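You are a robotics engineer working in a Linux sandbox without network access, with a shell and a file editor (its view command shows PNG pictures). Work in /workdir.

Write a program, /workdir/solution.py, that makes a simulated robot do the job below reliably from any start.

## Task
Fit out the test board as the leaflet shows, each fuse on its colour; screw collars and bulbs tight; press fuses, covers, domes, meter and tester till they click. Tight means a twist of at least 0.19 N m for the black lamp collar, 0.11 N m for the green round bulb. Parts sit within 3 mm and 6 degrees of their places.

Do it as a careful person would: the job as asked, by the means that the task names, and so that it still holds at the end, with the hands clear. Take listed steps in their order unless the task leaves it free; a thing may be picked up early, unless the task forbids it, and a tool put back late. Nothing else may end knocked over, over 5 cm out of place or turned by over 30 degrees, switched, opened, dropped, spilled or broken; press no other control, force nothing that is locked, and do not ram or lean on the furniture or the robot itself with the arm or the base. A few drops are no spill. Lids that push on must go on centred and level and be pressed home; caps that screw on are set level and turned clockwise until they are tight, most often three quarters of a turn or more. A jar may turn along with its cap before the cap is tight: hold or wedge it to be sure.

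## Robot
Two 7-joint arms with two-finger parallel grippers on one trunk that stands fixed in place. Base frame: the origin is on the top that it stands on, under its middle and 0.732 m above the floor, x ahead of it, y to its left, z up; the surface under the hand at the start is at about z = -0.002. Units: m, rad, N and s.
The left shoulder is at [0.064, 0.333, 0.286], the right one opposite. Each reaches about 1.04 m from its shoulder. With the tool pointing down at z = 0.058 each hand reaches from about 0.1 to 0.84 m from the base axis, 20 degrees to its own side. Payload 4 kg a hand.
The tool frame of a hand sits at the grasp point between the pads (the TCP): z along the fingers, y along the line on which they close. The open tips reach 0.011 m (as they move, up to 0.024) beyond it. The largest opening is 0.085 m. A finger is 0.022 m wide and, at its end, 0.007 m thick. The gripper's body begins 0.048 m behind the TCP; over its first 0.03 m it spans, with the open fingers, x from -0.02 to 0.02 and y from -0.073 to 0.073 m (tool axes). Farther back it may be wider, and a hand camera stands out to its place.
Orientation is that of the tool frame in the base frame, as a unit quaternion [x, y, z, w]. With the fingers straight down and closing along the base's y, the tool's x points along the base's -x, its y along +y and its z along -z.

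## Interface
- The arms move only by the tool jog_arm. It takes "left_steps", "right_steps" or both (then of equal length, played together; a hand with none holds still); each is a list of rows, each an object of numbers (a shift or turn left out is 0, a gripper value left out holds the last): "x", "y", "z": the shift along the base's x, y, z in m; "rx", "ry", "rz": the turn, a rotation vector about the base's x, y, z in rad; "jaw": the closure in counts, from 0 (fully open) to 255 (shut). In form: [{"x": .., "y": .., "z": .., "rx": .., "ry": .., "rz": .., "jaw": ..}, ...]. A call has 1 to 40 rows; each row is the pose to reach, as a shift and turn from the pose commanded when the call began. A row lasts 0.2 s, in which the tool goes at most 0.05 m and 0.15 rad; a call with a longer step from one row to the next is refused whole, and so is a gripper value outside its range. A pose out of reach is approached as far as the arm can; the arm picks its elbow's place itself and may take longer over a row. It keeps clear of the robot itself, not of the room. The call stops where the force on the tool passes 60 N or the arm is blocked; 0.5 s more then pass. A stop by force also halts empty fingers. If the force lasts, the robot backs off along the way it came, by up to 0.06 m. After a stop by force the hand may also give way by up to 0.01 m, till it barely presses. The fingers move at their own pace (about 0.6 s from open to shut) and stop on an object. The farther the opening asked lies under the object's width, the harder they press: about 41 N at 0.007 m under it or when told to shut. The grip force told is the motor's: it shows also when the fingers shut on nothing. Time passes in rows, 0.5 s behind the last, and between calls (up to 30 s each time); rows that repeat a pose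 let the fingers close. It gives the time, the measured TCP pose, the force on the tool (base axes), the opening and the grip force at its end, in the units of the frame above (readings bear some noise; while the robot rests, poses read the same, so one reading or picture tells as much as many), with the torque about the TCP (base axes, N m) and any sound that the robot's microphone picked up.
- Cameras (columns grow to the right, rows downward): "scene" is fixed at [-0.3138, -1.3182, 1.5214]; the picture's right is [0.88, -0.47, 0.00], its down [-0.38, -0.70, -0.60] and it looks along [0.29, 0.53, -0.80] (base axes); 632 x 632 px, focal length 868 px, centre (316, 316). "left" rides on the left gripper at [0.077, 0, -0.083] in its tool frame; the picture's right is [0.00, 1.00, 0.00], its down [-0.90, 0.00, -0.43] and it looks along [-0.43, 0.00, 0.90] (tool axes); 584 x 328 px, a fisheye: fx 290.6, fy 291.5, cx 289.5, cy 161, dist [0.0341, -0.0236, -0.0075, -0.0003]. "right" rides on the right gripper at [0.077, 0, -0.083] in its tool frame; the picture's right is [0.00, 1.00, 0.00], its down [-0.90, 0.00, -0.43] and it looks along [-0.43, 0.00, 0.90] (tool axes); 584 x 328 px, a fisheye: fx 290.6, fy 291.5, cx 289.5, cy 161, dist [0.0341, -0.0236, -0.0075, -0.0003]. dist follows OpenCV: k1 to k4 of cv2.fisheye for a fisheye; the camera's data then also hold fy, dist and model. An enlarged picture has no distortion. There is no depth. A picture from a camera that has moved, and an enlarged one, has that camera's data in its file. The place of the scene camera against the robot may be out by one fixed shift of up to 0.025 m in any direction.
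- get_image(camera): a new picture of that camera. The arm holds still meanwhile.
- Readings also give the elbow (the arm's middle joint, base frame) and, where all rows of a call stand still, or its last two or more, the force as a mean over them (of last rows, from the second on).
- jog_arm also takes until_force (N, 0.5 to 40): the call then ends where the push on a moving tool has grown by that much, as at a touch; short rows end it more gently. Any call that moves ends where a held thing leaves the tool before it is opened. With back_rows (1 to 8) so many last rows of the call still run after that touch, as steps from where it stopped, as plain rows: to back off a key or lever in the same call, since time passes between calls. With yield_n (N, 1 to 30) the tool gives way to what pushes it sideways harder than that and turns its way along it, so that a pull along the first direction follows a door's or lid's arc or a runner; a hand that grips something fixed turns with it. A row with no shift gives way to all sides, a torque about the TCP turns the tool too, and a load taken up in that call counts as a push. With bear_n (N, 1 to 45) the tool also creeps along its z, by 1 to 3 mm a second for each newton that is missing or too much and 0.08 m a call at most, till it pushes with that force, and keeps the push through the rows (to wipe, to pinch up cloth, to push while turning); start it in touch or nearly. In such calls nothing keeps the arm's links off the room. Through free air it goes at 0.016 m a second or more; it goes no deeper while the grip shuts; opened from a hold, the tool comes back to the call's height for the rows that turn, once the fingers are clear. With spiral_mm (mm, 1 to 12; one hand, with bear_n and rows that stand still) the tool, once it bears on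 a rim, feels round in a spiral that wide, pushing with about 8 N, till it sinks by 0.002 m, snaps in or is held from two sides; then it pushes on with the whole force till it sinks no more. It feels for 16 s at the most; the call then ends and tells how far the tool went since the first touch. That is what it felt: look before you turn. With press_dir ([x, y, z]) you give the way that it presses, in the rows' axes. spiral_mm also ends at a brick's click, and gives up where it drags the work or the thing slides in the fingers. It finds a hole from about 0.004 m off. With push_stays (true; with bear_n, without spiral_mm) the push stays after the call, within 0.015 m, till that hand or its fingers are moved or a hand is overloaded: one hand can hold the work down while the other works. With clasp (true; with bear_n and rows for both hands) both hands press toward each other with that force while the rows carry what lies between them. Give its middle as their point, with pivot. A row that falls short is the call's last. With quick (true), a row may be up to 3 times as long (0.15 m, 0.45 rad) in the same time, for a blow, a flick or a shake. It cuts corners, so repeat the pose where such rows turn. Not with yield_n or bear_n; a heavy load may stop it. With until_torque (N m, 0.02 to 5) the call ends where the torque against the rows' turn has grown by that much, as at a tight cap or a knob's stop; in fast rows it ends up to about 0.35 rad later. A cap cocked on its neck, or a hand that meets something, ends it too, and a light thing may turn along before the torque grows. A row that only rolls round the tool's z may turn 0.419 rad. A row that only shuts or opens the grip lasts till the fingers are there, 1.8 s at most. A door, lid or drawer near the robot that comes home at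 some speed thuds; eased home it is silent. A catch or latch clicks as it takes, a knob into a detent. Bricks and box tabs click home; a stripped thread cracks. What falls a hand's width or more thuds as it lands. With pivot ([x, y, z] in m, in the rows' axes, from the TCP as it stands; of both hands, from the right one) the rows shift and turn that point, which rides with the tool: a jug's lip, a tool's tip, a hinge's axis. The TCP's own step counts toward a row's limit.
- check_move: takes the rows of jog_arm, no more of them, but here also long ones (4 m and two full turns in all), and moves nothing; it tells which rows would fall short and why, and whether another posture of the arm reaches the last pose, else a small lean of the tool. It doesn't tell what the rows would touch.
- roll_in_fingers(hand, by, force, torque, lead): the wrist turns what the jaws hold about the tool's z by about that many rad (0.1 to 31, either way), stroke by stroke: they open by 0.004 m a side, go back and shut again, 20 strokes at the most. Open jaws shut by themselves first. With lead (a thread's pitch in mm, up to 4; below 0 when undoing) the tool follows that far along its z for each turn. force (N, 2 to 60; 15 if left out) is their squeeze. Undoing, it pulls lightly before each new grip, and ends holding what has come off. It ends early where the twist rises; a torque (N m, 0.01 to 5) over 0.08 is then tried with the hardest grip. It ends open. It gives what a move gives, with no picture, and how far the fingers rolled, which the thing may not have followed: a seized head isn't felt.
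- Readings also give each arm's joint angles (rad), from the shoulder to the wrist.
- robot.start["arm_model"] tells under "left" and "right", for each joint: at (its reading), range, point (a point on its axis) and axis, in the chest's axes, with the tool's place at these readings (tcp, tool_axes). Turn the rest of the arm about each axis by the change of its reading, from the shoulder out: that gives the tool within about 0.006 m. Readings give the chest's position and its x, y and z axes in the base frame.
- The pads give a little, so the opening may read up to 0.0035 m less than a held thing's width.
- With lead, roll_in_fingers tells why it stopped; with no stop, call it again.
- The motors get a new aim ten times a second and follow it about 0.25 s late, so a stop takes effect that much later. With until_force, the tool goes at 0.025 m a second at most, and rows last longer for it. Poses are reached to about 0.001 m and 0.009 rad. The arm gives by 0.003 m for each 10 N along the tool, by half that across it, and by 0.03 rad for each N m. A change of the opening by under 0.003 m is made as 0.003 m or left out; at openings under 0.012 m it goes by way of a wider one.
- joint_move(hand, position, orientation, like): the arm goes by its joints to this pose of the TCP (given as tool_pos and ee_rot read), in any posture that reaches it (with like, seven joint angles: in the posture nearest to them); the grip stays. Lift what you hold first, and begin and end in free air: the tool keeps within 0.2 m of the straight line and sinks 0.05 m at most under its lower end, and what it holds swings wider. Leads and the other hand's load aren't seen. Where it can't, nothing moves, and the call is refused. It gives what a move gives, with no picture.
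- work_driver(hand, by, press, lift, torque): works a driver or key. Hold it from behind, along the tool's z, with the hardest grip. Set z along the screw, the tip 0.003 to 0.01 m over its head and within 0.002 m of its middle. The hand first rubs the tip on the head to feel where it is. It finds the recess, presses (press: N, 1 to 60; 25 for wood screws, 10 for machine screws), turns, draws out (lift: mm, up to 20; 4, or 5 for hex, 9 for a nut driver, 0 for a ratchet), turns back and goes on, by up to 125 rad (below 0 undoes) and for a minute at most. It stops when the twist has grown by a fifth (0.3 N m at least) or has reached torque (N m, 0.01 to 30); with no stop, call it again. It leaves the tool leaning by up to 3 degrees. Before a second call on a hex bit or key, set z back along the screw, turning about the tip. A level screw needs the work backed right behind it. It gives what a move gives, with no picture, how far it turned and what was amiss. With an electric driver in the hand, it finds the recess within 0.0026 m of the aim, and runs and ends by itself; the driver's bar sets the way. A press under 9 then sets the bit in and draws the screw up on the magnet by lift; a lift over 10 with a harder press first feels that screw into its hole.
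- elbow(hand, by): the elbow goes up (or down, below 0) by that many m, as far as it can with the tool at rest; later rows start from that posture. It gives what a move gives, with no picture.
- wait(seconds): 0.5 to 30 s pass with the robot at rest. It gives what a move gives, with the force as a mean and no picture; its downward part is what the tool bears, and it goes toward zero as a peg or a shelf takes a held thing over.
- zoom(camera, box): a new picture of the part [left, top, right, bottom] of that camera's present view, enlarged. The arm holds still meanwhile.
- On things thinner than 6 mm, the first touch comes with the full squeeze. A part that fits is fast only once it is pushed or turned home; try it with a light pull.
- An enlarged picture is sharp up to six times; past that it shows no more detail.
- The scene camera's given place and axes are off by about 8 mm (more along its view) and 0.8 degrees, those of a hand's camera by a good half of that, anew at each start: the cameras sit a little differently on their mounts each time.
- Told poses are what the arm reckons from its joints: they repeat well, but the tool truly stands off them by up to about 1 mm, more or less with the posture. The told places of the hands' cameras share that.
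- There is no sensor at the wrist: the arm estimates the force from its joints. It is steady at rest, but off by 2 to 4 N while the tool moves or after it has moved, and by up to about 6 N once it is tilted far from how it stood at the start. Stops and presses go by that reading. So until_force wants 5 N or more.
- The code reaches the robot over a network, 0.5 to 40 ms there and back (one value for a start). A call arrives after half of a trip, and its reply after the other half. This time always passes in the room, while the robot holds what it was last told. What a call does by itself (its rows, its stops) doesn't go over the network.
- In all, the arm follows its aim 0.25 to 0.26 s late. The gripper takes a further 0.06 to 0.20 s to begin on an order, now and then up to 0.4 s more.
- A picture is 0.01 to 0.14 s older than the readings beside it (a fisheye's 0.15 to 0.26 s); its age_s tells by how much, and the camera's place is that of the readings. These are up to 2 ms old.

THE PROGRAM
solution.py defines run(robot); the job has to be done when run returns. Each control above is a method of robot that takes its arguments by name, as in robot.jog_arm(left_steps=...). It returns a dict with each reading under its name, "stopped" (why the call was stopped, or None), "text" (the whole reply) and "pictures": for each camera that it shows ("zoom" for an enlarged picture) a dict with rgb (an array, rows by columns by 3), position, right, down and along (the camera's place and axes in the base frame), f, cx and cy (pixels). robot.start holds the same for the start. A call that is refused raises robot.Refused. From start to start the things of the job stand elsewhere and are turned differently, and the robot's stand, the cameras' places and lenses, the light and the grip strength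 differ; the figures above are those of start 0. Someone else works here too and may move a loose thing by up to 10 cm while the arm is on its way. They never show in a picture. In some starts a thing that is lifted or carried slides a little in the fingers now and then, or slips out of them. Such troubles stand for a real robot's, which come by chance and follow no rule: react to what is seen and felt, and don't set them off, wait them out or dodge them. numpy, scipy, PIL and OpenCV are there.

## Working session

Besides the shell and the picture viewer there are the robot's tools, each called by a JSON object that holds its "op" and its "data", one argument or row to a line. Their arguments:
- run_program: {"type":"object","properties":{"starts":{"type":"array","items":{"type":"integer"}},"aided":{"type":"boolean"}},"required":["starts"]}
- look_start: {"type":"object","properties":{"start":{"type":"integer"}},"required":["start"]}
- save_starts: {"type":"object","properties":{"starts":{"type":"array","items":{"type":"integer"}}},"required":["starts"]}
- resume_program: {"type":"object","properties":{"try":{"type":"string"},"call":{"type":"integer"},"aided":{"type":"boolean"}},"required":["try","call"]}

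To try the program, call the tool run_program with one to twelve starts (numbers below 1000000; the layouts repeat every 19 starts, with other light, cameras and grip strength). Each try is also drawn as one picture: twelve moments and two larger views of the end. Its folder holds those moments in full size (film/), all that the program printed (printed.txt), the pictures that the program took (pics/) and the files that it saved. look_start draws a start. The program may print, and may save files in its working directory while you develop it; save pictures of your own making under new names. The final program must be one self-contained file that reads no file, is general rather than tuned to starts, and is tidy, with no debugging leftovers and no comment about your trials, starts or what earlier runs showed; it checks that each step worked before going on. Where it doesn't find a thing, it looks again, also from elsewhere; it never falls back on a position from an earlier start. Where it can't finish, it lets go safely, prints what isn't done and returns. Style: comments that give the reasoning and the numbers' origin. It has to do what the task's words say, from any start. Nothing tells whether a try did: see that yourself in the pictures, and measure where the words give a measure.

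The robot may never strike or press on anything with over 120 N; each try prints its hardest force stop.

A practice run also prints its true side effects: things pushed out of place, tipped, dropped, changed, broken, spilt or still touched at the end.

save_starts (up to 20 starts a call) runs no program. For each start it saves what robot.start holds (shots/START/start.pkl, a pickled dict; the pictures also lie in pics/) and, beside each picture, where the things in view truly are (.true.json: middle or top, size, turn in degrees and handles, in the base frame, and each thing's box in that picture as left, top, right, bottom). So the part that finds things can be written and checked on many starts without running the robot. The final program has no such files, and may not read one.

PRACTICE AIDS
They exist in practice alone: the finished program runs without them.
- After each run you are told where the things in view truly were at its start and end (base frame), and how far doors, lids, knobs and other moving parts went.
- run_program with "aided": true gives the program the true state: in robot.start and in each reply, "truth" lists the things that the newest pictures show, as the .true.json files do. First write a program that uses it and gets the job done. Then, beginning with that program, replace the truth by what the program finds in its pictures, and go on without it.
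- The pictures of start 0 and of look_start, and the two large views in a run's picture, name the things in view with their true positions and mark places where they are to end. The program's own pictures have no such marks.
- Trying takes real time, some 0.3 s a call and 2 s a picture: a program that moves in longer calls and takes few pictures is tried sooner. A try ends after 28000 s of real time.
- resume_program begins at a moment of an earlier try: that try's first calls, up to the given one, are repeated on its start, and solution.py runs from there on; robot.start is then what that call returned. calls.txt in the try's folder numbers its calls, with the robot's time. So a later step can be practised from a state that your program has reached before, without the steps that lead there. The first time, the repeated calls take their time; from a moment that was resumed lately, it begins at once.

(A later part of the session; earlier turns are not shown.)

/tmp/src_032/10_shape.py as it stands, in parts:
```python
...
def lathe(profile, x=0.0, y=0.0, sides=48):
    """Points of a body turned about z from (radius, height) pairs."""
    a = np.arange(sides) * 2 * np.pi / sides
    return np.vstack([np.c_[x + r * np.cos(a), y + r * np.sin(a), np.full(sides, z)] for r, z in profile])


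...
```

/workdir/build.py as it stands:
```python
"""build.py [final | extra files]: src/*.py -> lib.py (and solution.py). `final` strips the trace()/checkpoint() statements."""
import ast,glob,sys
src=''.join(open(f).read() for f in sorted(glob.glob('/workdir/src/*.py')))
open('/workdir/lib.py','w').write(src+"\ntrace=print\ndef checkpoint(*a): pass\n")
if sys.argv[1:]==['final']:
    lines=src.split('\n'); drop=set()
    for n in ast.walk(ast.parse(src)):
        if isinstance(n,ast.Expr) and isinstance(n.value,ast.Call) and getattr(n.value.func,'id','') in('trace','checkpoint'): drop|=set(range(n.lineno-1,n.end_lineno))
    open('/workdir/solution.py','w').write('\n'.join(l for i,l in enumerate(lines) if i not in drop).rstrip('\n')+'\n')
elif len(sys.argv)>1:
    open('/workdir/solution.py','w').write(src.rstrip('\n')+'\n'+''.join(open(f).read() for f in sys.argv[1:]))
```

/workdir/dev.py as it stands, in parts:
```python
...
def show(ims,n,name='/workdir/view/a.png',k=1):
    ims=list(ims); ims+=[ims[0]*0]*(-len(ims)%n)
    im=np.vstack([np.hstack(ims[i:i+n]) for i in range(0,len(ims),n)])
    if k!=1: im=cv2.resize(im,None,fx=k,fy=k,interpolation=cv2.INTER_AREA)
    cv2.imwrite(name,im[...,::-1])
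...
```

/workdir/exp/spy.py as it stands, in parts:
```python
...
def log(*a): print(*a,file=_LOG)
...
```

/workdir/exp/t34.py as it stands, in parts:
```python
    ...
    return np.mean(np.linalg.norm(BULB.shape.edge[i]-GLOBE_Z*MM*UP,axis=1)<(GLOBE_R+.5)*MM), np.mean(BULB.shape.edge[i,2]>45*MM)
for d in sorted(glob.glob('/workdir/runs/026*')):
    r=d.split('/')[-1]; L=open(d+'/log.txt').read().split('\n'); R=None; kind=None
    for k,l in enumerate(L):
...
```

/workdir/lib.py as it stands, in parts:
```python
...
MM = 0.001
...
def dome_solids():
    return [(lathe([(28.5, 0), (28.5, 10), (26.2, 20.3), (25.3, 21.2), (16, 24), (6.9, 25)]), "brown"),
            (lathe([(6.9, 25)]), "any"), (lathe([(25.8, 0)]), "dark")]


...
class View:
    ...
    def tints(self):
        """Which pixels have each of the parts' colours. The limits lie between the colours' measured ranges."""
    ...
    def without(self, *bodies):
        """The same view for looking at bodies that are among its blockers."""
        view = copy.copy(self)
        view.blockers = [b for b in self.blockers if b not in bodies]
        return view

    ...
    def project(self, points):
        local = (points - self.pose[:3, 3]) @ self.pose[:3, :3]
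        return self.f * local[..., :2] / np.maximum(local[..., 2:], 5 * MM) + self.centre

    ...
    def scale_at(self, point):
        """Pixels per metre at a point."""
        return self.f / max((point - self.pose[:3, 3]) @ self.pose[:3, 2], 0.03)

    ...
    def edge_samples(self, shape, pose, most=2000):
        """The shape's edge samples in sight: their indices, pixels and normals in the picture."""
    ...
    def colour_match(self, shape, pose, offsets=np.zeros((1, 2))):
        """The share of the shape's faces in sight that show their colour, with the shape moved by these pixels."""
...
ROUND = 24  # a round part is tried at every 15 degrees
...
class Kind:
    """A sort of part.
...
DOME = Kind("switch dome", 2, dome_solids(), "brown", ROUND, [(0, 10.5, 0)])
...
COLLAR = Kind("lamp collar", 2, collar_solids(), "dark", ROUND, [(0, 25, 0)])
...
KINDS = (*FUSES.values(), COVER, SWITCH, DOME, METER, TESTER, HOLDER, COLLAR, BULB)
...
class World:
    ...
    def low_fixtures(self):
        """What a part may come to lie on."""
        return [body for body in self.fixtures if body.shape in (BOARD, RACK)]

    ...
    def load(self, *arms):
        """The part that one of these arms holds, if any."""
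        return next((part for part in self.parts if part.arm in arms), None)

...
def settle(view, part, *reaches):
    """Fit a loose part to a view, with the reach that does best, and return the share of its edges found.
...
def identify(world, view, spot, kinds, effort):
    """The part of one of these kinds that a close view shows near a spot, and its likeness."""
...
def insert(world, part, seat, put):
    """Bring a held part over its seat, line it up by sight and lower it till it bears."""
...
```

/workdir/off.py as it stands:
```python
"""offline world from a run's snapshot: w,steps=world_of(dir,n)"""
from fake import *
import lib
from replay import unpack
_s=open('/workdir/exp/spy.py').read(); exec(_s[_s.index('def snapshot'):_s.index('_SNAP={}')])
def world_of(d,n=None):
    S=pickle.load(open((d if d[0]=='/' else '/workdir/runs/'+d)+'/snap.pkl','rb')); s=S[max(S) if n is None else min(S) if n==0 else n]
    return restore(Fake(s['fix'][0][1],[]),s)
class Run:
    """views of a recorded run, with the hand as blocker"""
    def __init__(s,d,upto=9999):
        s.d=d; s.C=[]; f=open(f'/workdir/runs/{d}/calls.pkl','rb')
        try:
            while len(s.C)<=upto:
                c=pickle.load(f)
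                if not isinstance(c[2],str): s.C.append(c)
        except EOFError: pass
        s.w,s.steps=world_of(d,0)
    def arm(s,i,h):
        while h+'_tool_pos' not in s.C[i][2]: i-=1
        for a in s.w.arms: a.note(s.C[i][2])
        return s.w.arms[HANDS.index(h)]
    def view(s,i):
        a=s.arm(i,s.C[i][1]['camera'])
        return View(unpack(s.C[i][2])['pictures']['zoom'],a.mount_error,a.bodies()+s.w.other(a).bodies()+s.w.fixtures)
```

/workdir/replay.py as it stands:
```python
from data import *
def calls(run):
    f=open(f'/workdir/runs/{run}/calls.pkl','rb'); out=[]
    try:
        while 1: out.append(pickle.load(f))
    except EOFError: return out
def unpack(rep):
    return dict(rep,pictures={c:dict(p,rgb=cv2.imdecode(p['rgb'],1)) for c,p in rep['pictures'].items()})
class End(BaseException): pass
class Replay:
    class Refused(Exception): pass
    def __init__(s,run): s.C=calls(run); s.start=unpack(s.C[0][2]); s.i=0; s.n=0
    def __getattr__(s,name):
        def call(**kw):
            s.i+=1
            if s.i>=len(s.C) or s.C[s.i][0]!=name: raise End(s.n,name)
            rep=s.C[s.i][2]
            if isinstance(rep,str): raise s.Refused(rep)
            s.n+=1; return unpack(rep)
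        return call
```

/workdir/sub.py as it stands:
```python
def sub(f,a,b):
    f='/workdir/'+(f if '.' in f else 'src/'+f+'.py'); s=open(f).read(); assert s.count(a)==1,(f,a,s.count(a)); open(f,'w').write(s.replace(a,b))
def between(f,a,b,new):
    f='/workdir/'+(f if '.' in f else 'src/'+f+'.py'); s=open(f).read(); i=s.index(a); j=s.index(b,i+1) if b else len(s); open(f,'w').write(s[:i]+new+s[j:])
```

View /workdir/view/a.png

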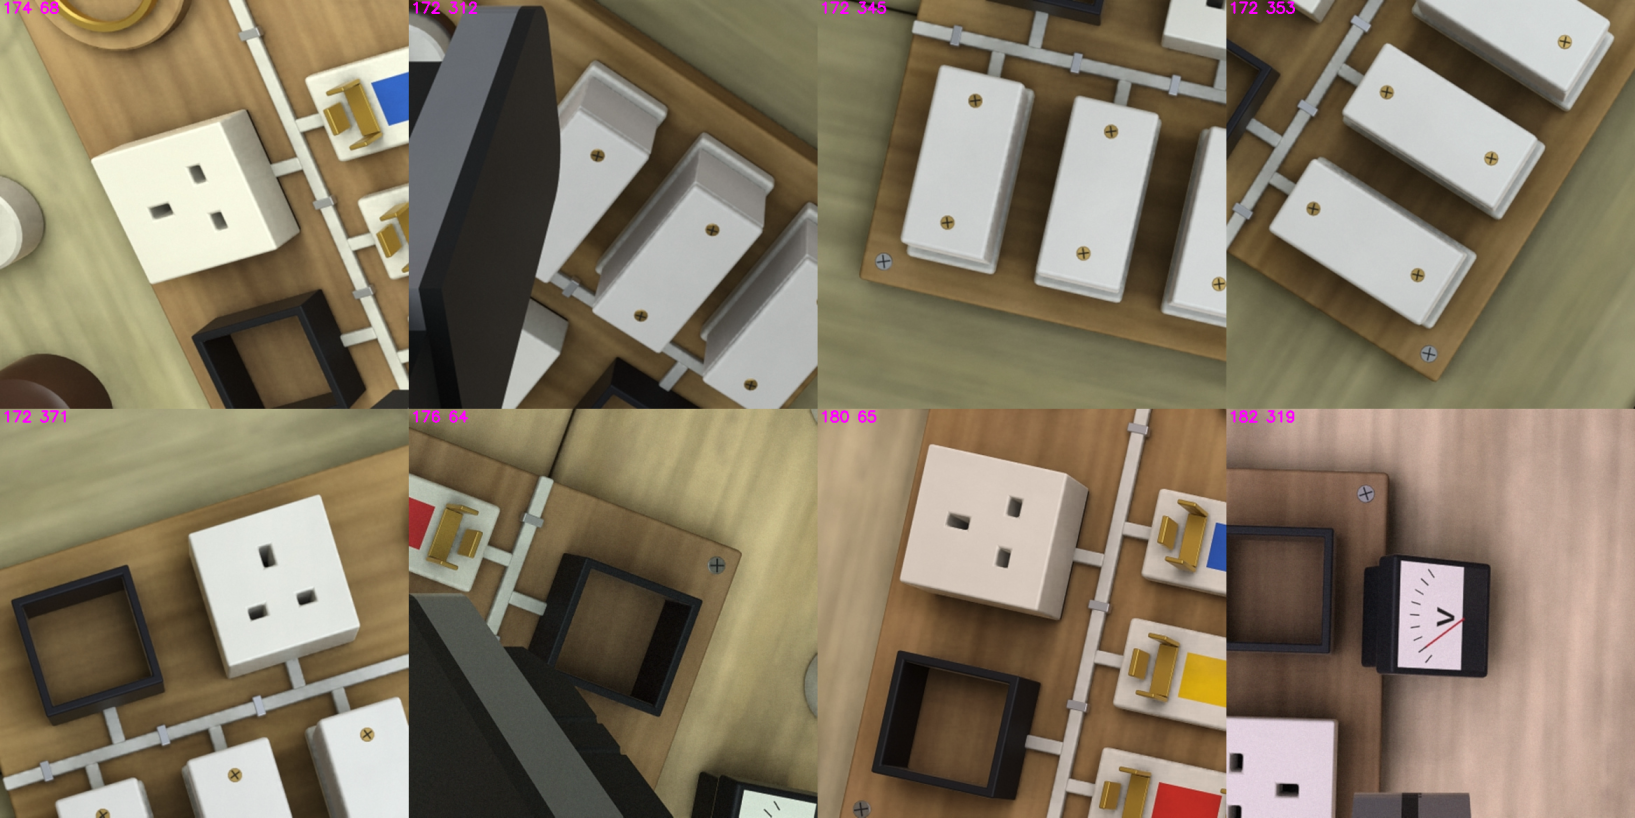

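```bash
cd /workdir && cat > exp/t37.py <<'E'
import sys,glob,re; sys.path.insert(0,'/workdir')
from off import *
from scipy.spatial import cKDTree
def borrowed(w,v,part,tol):
    sc=v.scale_at(part.middle)*MM
    def marks(b):
        _,p,n=v.without(b).edge_samples(b.shape,b.pose,10**5)
        return np.c_[p/sc,5*n[:,0]**2,5*n[:,0]*n[:,1]]
    known=np.vstack([marks(b) for b in w.low_fixtures()+w.parts])
    return np.mean(cKDTree(known).query(marks(part))[0]<tol)
for d in sorted(glob.glob('/workdir/runs/03[02]*')+glob.glob('/workdir/runs/02[169]*')):
    r=d.split('/')[-1]; L=open(d+'/log.txt').read().split('\n'); R=None
    for k,l in enumerate(L):
        if 'zoom' in l: n=int(l.split()[0][1:])
        if l.startswith('FOUND') and 'True' in l:
            kind=next(K for K in KINDS if l[6:].startswith(K.name+' ['))
            spot=np.array(L[k-1].split('[')[1].strip(']').split(),float)*MM
            R=R or Run(r); S=sorted(pickle.load(open(d+'/snap.pkl','rb')))
            w,_=world_of(r,max([s for s in S if s<=n] or [S[0]])); w.parts=[p for p in w.parts if p.fitted or np.linalg.norm(p.middle-spot)>.06]
            v=R.view(n); v=v.without(*R.w.low_fixtures()); v.blockers+=w.parts
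            p,f=identify(w,v,spot,[kind],2)
            print(r,n,kind.name,round(f,2),p and [round(borrowed(w,v,p,t),2) for t in (1.5,2,2.5,3)],flush=True)
E
timeout 560 python3 exp/t37.py 2>&1 | sed 's/np.float64//g' | cut -c1-150 | head -50; grep -n "identify\|^hunt" runs/032_start172/log.txt | awk -F'[][]' '{split($2,a," "); if (/hunt/ || (a[1]>470 && a[1]<560 && a[2]>410 && a[2]<495)) print}' | cut -c1-110 | head -40
```

```text
021_start133 68 bulb 0.95 [(0.0), (0.04), (0.1), (0.13)]
021_start135 58 bulb 0.85 [(0.0), (0.0), (0.0), (0.02)]
021_start142 459 lamp collar 0.91 [(0.45), (0.6), (0.71), (0.83)]
021_start142 507 lamp collar 0.8 [(0.43), (0.6), (0.67), (0.72)]
021_start149 56 bulb 0.88 [(0.01), (0.02), (0.03), (0.04)]
026_start152 62 bulb 0.95 [(0.0), (0.0), (0.03), (0.07)]
026_start160 57 tester 0.84 [(0.07), (0.11), (0.15), (0.18)]
026_start164 56 bulb 0.69 [(0.0), (0.01), (0.02), (0.04)]
030_start157 293 meter 0.99 [(0.79), (0.86), (0.87), (0.87)]
032_start171 63 bulb 0.95 [(0.0), (0.0), (0.0), (0.04)]
032_start172 312 switch dome 0.8 [(0.87), (0.93), (0.93), (0.94)]
032_start172 345 switch dome 0.8 [(0.78), (0.78), (0.78), (0.78)]
032_start172 353 switch dome 0.61 [(0.62), (0.64), (0.64), (0.64)]
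032_start172 357 switch dome 0.86 [(0.82), (0.82), (0.83), (0.83)]
032_start172 371 switch dome 0.73 [(0.13), (0.21), (0.32), (0.68)]
032_start173 61 bulb 0.87 [(0.0), (0.0), (0.0), (0.0)]
032_start174 68 fuse cover 0.72 [(0.71), (0.72), (0.81), (0.84)]
032_start176 64 meter 0.94 [(0.93), (0.94), (0.95), (0.96)]
032_start179 58 tester 0.73 [(0.11), (0.15), (0.28), (0.44)]
032_start180 65 switch dome 0.7 [(0.7), (0.74), (0.76), (0.77)]
032_start182 319 meter 0.92 [(0.0), (0.04), (0.11), (0.11)]
47:hunt 0 [ 76. 403.   0.] ['blue fuse', 'yellow fuse', 'red fuse', 'fuse cover', 'switch', 'switch dome', 'me
65:  identify 0 switch dome 0.52 [512.6  453.8   12.22]
87:hunt 1 [  40. -417.    0.] ['blue fuse', 'switch dome', 'tester', 'lamp holder', 'lamp collar', 'bulb']
108:hunt 2 [-264.    3.    0.] ['blue fuse', 'switch dome', 'bulb']
135:hunt 3 [-288.  523.    0.] ['switch dome']
140:  identify 0 switch dome 0.88 [505.35 459.23  12.22]
141:  identify 1 switch dome 0.34 [505.35 459.23  12.22]
142:  identify 2 None 0.0 [505.35 459.23  12.22]
156:hunt 4 [-304. -513.    0.] ['switch dome']
164:hunt 5 [216. 215.   0.] ['switch dome']
185:hunt 6 [ 212. -253.    0.] ['switch dome']
191:hunt 7 [220.  -5.   0.] ['switch dome']
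460:hunt 0 [288. 167.   0.] ['switch', 'switch dome']
505:hunt 0 [-96. 403.   0.] ['switch dome']
517:hunt 1 [  60. -421.    0.] ['switch dome']
525:hunt 2 [-240.   23.    0.] ['switch dome']
584:hunt 0 [-112.   75.    0.] ['switch dome']
596:hunt 0 [-112.  123.    0.] ['switch dome']
618:hunt 0 [-112.  127.    0.] ['switch dome']
628:hunt 0 [-112.  127.    0.] ['switch dome']
```

```bash
cd /workdir && sed -n '58,66p;135,146p' runs/032_start172/log.txt | cut -c1-130; grep -n "identify\|^hunt\|FOUND switch d" runs/032_start172/log.txt | awk -F'[][]' '{split($2,a," "); if (/FOUND/ || (a[1]>200 && a[1]<300 && a[2]>-450 && a[2]<-350)) print}' | cut -c1-110 | head -30; sed -n '87,107p' runs/032_start172/log.txt | cut -c1-130
```

```text
  #40 zoom l
  identify 0 fuse cover 0.99 [378.21 472.28  12.22]
FOUND fuse cover [368.34 479.69   9.94] 0 False
  #41 zoom l
  identify 0 fuse cover 0.98 [444.69 348.82  12.22]
FOUND fuse cover [452.3  345.34   9.95] 0 False
  #42 zoom l
  identify 0 switch dome 0.52 [512.6  453.8   12.22]
  #43 zoom l
hunt 3 [-288.  523.    0.] ['switch dome']
  #72 159.0 joint_move l {} [300.8 317.5 437.8] F [-0.7, -1.4, -0.4] Tz 0.01 w 85.3 0.1 
  #73 162.1 joint_move l {} [206.9 607.2 436.1] F [0.5, -0.9, -0.3] Tz -0.09 w 85.3 0.0 
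  #74 zoom l
  #75 zoom l
  identify 0 switch dome 0.88 [505.35 459.23  12.22]
  identify 1 switch dome 0.34 [505.35 459.23  12.22]
  identify 2 None 0.0 [505.35 459.23  12.22]
FOUND switch dome [514.   454.14   6.69] 0 False
  #76 zoom l
  identify 0 fuse cover 0.25 [481.7  700.48  12.22]
  identify 1 None 0.0 [481.7  700.48  12.22]
98:  identify 0 switch dome 0.46 [ 249.68 -397.37   12.22]
143:FOUND switch dome [514.   454.14   6.69] 0 False
522:  identify 0 switch dome 0.54 [ 245.79 -400.69   12.22]
523:  identify 1 switch dome 0.38 [ 245.79 -400.69   12.22]
524:  identify 2 None 0.0 [ 245.79 -400.69   12.22]
544:FOUND switch dome [343.61 144.04  30.28] 76 True
593:FOUND switch dome [335.27 192.29  29.67] 96 True
615:FOUND switch dome [327.7  195.79  23.9 ] 91 True
625:FOUND switch dome [329.59 195.65  24.32] 90 True
655:FOUND switch dome [429.62 156.68  59.08] 95 True
697:  identify 0 switch dome 0.71 [ 249.96 -389.76   12.22]
698:  identify 1 None 0.0 [ 249.96 -389.76   12.22]
699:  identify 2 None 0.0 [ 249.96 -389.76   12.22]
700:FOUND switch dome [ 248.08 -397.95    6.76] 0 False
hunt 1 [  40. -417.    0.] ['blue fuse', 'switch dome', 'tester', 'lamp holder', 'lamp collar', 'bulb']
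  #51 117.7 joint_move l {} [ 59.6 699.9 406.5] F [-0.4, -0.1, 0.9] Tz -0.05 w 85.3 0.0 
  #52 122.1 joint_move r {} [ 296.1 -347.5  436.4] F [0.3, -1.3, -0.8] Tz -0.04 w 85.3 0.1 
  #53 zoom r
  #54 zoom r
  identify 0 tester 0.89 [  54.73 -205.35   12.22]
FOUND tester [  62.61 -209.24   15.93] 9 False
  #55 zoom r
  identify 0 lamp collar 0.92 [ 313.12 -315.19   12.22]
FOUND lamp collar [ 314.5  -313.25    8.75] 0 False
  #56 zoom r
  identify 0 switch dome 0.46 [ 249.68 -397.37   12.22]
  #57 zoom r
  identify 0 bulb 0.84 [ 190.59 -216.24   12.22]
FOUND bulb [ 195.45 -206.76   13.14] 77 False
  #58 zoom r
  identify 0 lamp holder 0.93 [ 458.06 -319.97   12.22]
FOUND lamp holder [ 458.7  -321.24    9.31] 0 False
  #59 zoom r
  identify 0 lamp holder 0.94 [ 401.54 -427.16   12.22]
FOUND lamp holder [ 402.62 -428.58    9.37] 0 False
```

```bash
cd /workdir && grep -n -A10 "def dome_solids" src/15_things.py; cat > exp/t38.py <<'E'
import sys,glob,re; sys.path.insert(0,'/workdir')
from off import *
from replay import show
ims=[]
for d in sorted(glob.glob('/workdir/runs/032*')+glob.glob('/workdir/runs/026*')):
    r=d.split('/')[-1]; L=open(d+'/log.txt').read().split('\n'); R=None
    for k,l in enumerate(L):
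        if 'zoom' in l: n=int(l.split()[0][1:])
        m=re.match(r'  identify 0 switch dome (\S+)',l)
        if m and .44<float(m[1])<.7:
            spot=np.array(l.split('[')[1].strip(']').split(),float)*MM
            R=R or Run(r); w=R.w; w.parts=[]
            v=R.view(n); v=v.without(*R.w.low_fixtures())
            p,f=identify(w,v,spot,[DOME],0)
            if not p: continue
            s=settle(v,copy.copy(p),5*MM); c=v.colour_match(p.shape,p.pose)[0]
            print(r,n,m[1],'support %.2f colour %.2f'%(s,c),flush=True)
            im=v.rgb.copy(); px=v.edge_samples(p.shape,p.pose)[1]; x,y=v.project(p.middle).astype(int); a=im.copy()
            for q in px.astype(int): a[q[1],q[0]]=(0,255,0)
            a[v.tints['brown']&(np.indices(a.shape[:2]).sum(0)%4==0)]=(0,0,255)
            h=int(.04*v.scale_at(p.middle)); cr=lambda z:cv2.resize(cv2.getRectSubPix(z,(2*h,2*h),(float(x),float(y))),(200,200))
            ims.append(np.vstack([cr(im),cr(a)]))
show(ims[:16],8)
E
timeout 560 python3 exp/t38.py 2>&1 | cut -c1-150 | head -30
```

```text
61:def dome_solids():
62-    return [(lathe([(28.5, 0), (28.5, 10), (26.2, 20.3), (25.3, 21.2), (16, 24), (6.9, 25)]), "brown"),
63-            (lathe([(6.9, 25)]), "any"), (lathe([(25.8, 0)]), "dark")]
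64-
65-
66-def meter_solids():
67-    return [(block(span(0, 44), span(0, 44), (0, 20), 1.4), "dark"),
68-            (block(span(0, 50), span(0, 50), (19, 32), 1.5), "dark"),
69-            (block((-9.8, 22), span(0, 44), (32.3, 32.3)), "white")]
70-
71-
026_start153 41 0.55 support 0.57 colour 0.72
026_start153 56 0.5 support 0.56 colour 0.57
026_start160 52 0.66 support 0.75 colour 0.63
026_start163 52 0.63 support 0.67 colour 0.70
032_start171 33 0.69 support 0.70 colour 0.85
032_start172 42 0.52 support 0.52 colour 0.76
032_start172 56 0.46 support 0.55 colour 0.60
032_start172 301 0.54 support 0.63 colour 0.59
032_start173 53 0.67 support 0.70 colour 0.88
032_start175 36 0.67 support 0.66 colour 0.82
032_start177 36 0.65 support 0.64 colour 0.76
032_start178 35 0.67 support 0.68 colour 0.76
032_start180 51 0.45 support 0.49 colour 0.65
032_start180 289 0.69 support 0.72 colour 0.56
032_start182 54 0.66 support 0.66 colour 0.80
```

View /workdir/view/a.png

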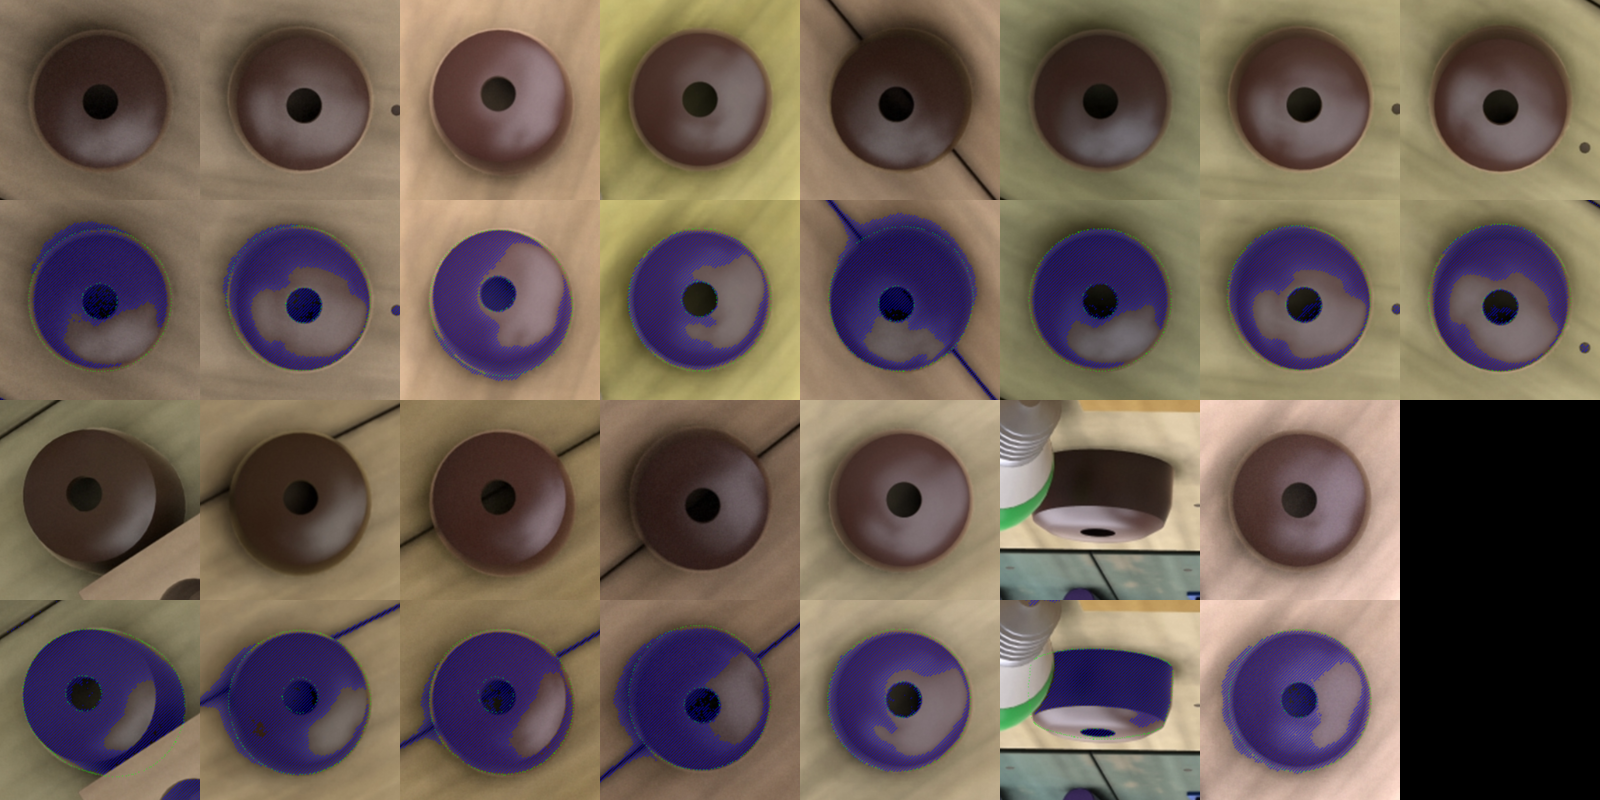

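```bash
cd /workdir && sed -n '/^class Shape/,/^class Body/p' src/10_shape.py | head -75; cat > exp/t39.py <<'E'
import sys,glob,re; sys.path.insert(0,'/workdir')
from off import *
def mk(extra,prof=None):
    s=dome_solids()
    if prof: s[0]=(lathe(prof),'brown')
    return Kind('d',2,s+[(lathe([e]),'any') for e in extra],'brown',ROUND,[(0,10.5,0)])
V=[DOME,mk([(26.15,20.5)]),mk([(25.85,20.85)]),mk([],[(28.5, 0), (28.5, 10), (26.05, 20.95), (16, 24), (6.9, 25)])]
A=[]
for d in sorted(glob.glob('/workdir/runs/032*')+glob.glob('/workdir/runs/026*')):
    r=d.split('/')[-1]; L=open(d+'/log.txt').read().split('\n'); R=None
    for k,l in enumerate(L):
        if 'zoom' in l: n=int(l.split()[0][1:])
        m=re.match(r'  identify 0 (switch dome|lamp collar) (\S+)',l)
        if m and .44<float(m[2]):
            spot=np.array(l.split('[')[1].strip(']').split(),float)*MM
            R=R or Run(r); w=R.w; w.parts=[]
            v=R.view(n); v=v.without(*R.w.low_fixtures())
            A.append([m[1]=='switch dome']+[identify(w,v,spot,[K],0)[1] for K in V+[COLLAR]])
A=np.array(A); D=A[A[:,0]>0,1:]; C=A[A[:,0]==0,1:]
print(len(D)); print(D[np.argsort(D[:,0])][:18].round(2)); print(D.mean(0)); print('collar',C.mean(0),C.max(0),C.min(0), (C[:,-1:]-C).min(0))
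E
timeout 560 python3 exp/t39.py 2>&1 | cut -c1-150 | head -30
```

```text
class Shape:
    """Samples of a thing's edges and coloured faces, and the solids that can hide them."""

    def __init__(self, solids, spacing=1.5):
        """solids: (points, colour) pairs. A flat set of points is a mark or a hole's mouth, at z = 0 on the underside."""
        edges, faces, self.colours, self.hulls, self.corners = [], [], [], [], []
        self.flat = np.array([np.ptp(points[:, 2]) == 0 for points, _ in solids])
        for (points, colour), flat in zip(solids, self.flat):
            out = UP if points[0, 2] else -UP
            hull = ConvexHull((np.vstack([points + 0.1 * out, points - 0.6 * out]) if flat else points) * MM)
            samples = self._edges(hull, spacing * MM)
            edges.append(samples[(samples[:, 0] - points[0] * MM) @ out > 0] if flat else samples)
            faces.append(self._faces(hull, 2 * spacing * MM))
            self.colours += [colour] * len(faces[-1])
            self.hulls.append(np.unique(hull.equations.round(6), axis=0))
            self.corners.append(hull.points[hull.vertices])
        self.solid = np.concatenate([np.full(len(e), i) for i, e in enumerate(edges)])
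        self.edge, self.tangent, self.side_a, self.side_b = np.vstack(edges).transpose(1, 0, 2)
        # Facets that stand for a curved face meet at 30 degrees at most; they show only as an outline.
        self.sharp = np.sum(self.side_a * self.side_b, 1) < np.cos(35 * DEG)
        self.groove = np.array([colour == "groove" for _, colour in solids])[self.solid]
        self.spot, self.facing = np.vstack(faces).transpose(1, 0, 2)
        self.colours = np.array(self.colours)
        outer = ~self._buried(self.spot + 0.05 * MM * self.facing)
        self.spot, self.facing, self.colours = self.spot[outer], self.facing[outer], self.colours[outer]
        self.outline = np.vstack(self.corners)
        self.low, self.high = self.outline.min(0), self.outline.max(0)
        self.radius = np.linalg.norm(self.high - self.low) / 2
        self.bounds = np.unique(np.vstack([BOUNDS, *[h[:, :3] for h in self.hulls if len(h) == 6]]).round(4), axis=0)
        self.extents = np.array([(c @ self.bounds.T).max(0) for c in self.corners])
        self.middles = np.array([c.mean(0) for c in self.corners])
        self.radii = np.array([np.linalg.norm(c - c.mean(0), axis=1).max() for c in self.corners])

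    @staticmethod
    def _edges(hull, spacing):
        normals = hull.equations[:, :3]
        face, corner = np.nonzero(hull.neighbors > np.arange(len(normals))[:, None])
        a, b = normals[face], normals[hull.neighbors[face, corner]]
        start = hull.points[hull.simplices[face, (corner + 1) % 3]]
        run = hull.points[hull.simplices[face, (corner + 2) % 3]] - start
        i, part = spread(np.linalg.norm(run, axis=1) * (np.sum(a * b, 1) < 1 - 1e-7), spacing)
        return np.stack([start[i] + part[:, None] * run[i], unit(run[i]), a[i], b[i]], 1)

    @staticmethod
    def _faces(hull, spacing):
        a, b, c = hull.points[hull.simplices].transpose(1, 0, 2)
        i, part = spread(np.linalg.norm(np.cross(b - a, c - a), axis=1) / 2, spacing ** 2)
        across = (np.arange(len(i)) * 0.618034 % 1)[:, None]  # golden-ratio steps scatter evenly
        spot = a[i] + np.sqrt(part)[:, None] * (b[i] - a[i] + across * (c[i] - b[i]))
        return np.stack([spot, hull.equations[i, :3]], 1)

    def _buried(self, points):
        return np.any([np.all(points @ h[:, :3].T + h[:, 3] < 0, 1) for h in self.hulls], 0)

    def distance(self, points, limit):
        """How near the points (own frame) come, up to limit. It errs toward too near."""
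        near = points[np.all((points > self.low - limit) & (points < self.high + limit), 1)] @ self.bounds.T
        return min(limit, (near[:, None] - self.extents).max(2).min()) if len(near) else limit

    def hides(self, points, eye):
        """Which of the points (own frame) are hidden from the eye by this shape."""
        rays = unit(eye - points)
        hidden = np.zeros(len(points), bool)
        to_eye = eye - self.middles
        passes = np.sum(to_eye ** 2, 1) - (rays @ to_eye.T) ** 2 < self.radii ** 2
        for solid in np.flatnonzero(passes.any(0) & ~self.flat):
            planes, near = self.hulls[solid], np.flatnonzero(passes[:, solid] & ~hidden)
            # Each solid is shrunk by 0.06 mm so that it does not hide its own skin.
            height = points[near] @ planes[:, :3].T + planes[:, 3] + 0.06 * MM
            rate = rays[near] @ planes[:, :3].T + 1e-12
            enters = np.where(rate < 0, -height / rate, 0).max(1)
            leaves = np.where(rate > 0, -height / rate, np.inf).min(1)
            # What lies within 30 mm of the eye is the camera's own housing.
            hidden[near] = (enters < leaves) & (enters < np.linalg.norm(eye - points[near], axis=1) - 30 * MM)
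        return hidden
54
[[0.43 0.6  0.57 0.57 0.22]
 [0.48 0.53 0.54 0.54 0.24]
 [0.48 0.56 0.53 0.53 0.28]
 [0.52 0.66 0.66 0.67 0.19]
 [0.54 0.66 0.64 0.67 0.17]
 [0.55 0.59 0.57 0.56 0.26]
 [0.6  0.63 0.65 0.63 0.37]
 [0.64 0.72 0.72 0.68 0.23]
 [0.65 0.73 0.73 0.71 0.25]
 [0.66 0.7  0.72 0.7  0.22]
 [0.67 0.77 0.75 0.75 0.25]
 [0.67 0.64 0.65 0.62 0.26]
 [0.68 0.66 0.65 0.66 0.3 ]
 [0.68 0.78 0.77 0.73 0.24]
 [0.69 0.64 0.63 0.63 0.3 ]
 [0.7  0.71 0.7  0.7  0.2 ]
 [0.7  0.74 0.7  0.73 0.14]
 [0.71 0.83 0.82 0.83 0.23]]
[0.77 0.78 0.78 0.77 0.28]
collar [0.33 0.24 0.24 0.23 0.86] [0.6  0.45 0.47 0.44 0.94] [0.   0.   0.   0.   0.78] [0.26 0.4  0.37 0.42 0.  ]
```

```bash
cd /workdir && grep -hE "identify 0 .* 0\.(4[7-9]|5[0-9]?|6[0-2]?) " runs/0{21,26,32}*/log.txt | awk '{$1="";$2=""; sub(/\[.*/,""); print}' | sort | uniq -c | tr -s ' ' | tr '\n' ';'; echo; grep -hE "identify [12] .* 0\.([5-9][0-9]?) " runs/0{21,26,32}*/log.txt | awk '{$1=""; sub(/\[.*/,""); $NF=substr($NF,1,3); print}' | sort | uniq -c | tr -s ' ' | tr '\n' ';'
```

```text
 1 bulb 0.47 ; 1 bulb 0.48 ; 1 bulb 0.57 ; 1 bulb 0.58 ; 2 fuse cover 0.47 ; 2 fuse cover 0.49 ; 2 fuse cover 0.5 ; 1 fuse cover 0.52 ; 1 fuse cover 0.56 ; 1 meter 0.59 ; 1 switch dome 0.49 ; 1 switch dome 0.5 ; 1 switch dome 0.51 ; 1 switch dome 0.52 ; 1 switch dome 0.53 ; 1 switch dome 0.54 ; 1 switch dome 0.55 ; 1 switch dome 0.57 ; 1 switch dome 0.88 ;
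 4 1 blue fuse 0.7; 1 1 blue fuse 0.8; 3 1 fuse cover 0.5; 2 1 fuse cover 0.6; 3 1 fuse cover 0.9; 1 1 lamp holder 0.5; 1 1 meter 0.6; 5 1 red fuse 0.7; 2 1 red fuse 0.8; 4 1 tester 0.5; 10 1 tester 0.6; 1 1 tester 0.7; 1 1 yellow fuse 0.6; 5 1 yellow fuse 0.7; 1 1 yellow fuse 0.8; 1 2 bulb 0.6; 3 2 bulb 0.8; 3 2 bulb 0.9; 2 2 fuse cover 0.5; 1 2 fuse cover 0.7; 15 2 lamp collar 0.5; 3 2 lamp collar 0.6; 1 2 lamp collar 0.8; 1 2 lamp collar 0.9; 3 2 lamp holder 0.5; 2 2 lamp holder 0.6; 2 2 meter 0.9; 12 2 switch dome 0.5; 4 2 switch dome 0.6; 2 2 switch dome 0.7; 4 2 switch dome 0.8; 1 2 tester 0.7; 1 2 tester 0.8;
```

```bash
cd /workdir && head -32 src/00_head.py && python3 - <<'E'
from sub import *
sub('15_things','''            (lathe([(6.9, 25)]), "any"), (lathe([(25.8, 0)]), "dark")]''','''            (lathe([(6.9, 25)]), "any"), (lathe([(25.8, 0)]), "dark"),
            (lathe([(26.15, 20.5)]), "any")]  # from above, the shoulder shows better than the glossy skirt''')
s=open('exp/t37.py').read()
s=s.replace("return np.mean(cKDTree(known).query(marks(part))[0]<tol)","T=cKDTree(known); m=marks(part); return max(np.mean(T.query(m+(x,y,0,0))[0]<tol) for x in range(-3,4) for y in range(-3,4))").replace("(1.5,2,2.5,3)","(1.1,1.3,1.5,2)")
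open('exp/t37.py','w').write(s)
E
python3 build.py; timeout 560 python3 exp/t37.py 2>&1 | sed 's/np.float64//g' | cut -c1-150 | head -50
```

```text
"""Fit out the test board as its leaflet shows."""
import copy
import functools
import itertools
import re
from collections import Counter, namedtuple
from contextlib import suppress

import cv2
import numpy as np
from scipy.optimize import least_squares
from scipy.spatial import ConvexHull
from scipy.spatial.transform import Rotation

MM = 0.001
DEG = np.pi / 180
UP = np.array([0.0, 0.0, 1.0])
HANDS = ("left", "right")
CHANCE = np.random.default_rng(0)


# ----------------------------------------------------------------------------
# Poses, as 4 x 4 matrices
# ----------------------------------------------------------------------------

def unit(v):
    v = np.asarray(v, float)
    return v / np.maximum(np.linalg.norm(v, axis=-1, keepdims=True), 1e-12)


def frame(position=(0, 0, 0), axes=np.eye(3)):
    pose = np.eye(4)
021_start133 68 bulb 0.95 [(0.03), (0.04), (0.05), (0.08)]
021_start135 58 bulb 0.85 [(0.0), (0.0), (0.0), (0.02)]
021_start142 459 lamp collar 0.91 [(0.36), (0.49), (0.59), (0.79)]
021_start142 507 lamp collar 0.8 [(0.34), (0.43), (0.47), (0.63)]
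021_start149 56 bulb 0.88 [(0.02), (0.03), (0.03), (0.04)]
026_start152 62 bulb 0.95 [(0.06), (0.08), (0.09), (0.13)]
026_start160 57 tester 0.84 [(0.06), (0.08), (0.11), (0.15)]
026_start164 56 bulb 0.69 [(0.03), (0.03), (0.04), (0.05)]
030_start157 293 meter 0.99 [(0.56), (0.69), (0.79), (0.86)]
032_start171 63 bulb 0.95 [(0.06), (0.07), (0.09), (0.12)]
032_start172 312 switch dome 0.53 [(0.48), (0.48), (0.49), (0.49)]
032_start172 345 switch dome 0.75 [(0.61), (0.61), (0.62), (0.73)]
032_start172 353 switch dome 0.76 [(0.74), (0.74), (0.75), (0.75)]
032_start172 357 switch dome 0.8 [(0.81), (0.81), (0.81), (0.82)]
032_start172 371 switch dome 0.59 [(0.69), (0.7), (0.72), (0.76)]
032_start173 61 bulb 0.87 [(0.0), (0.0), (0.0), (0.01)]
032_start174 68 fuse cover 0.72 [(0.71), (0.75), (0.78), (0.81)]
032_start176 64 meter 0.94 [(0.93), (0.95), (0.96), (0.96)]
032_start179 58 tester 0.73 [(0.22), (0.25), (0.27), (0.32)]
032_start180 65 switch dome 0.6 [(0.67), (0.7), (0.72), (0.74)]
032_start182 319 meter 0.92 [(0.11), (0.11), (0.11), (0.11)]
```

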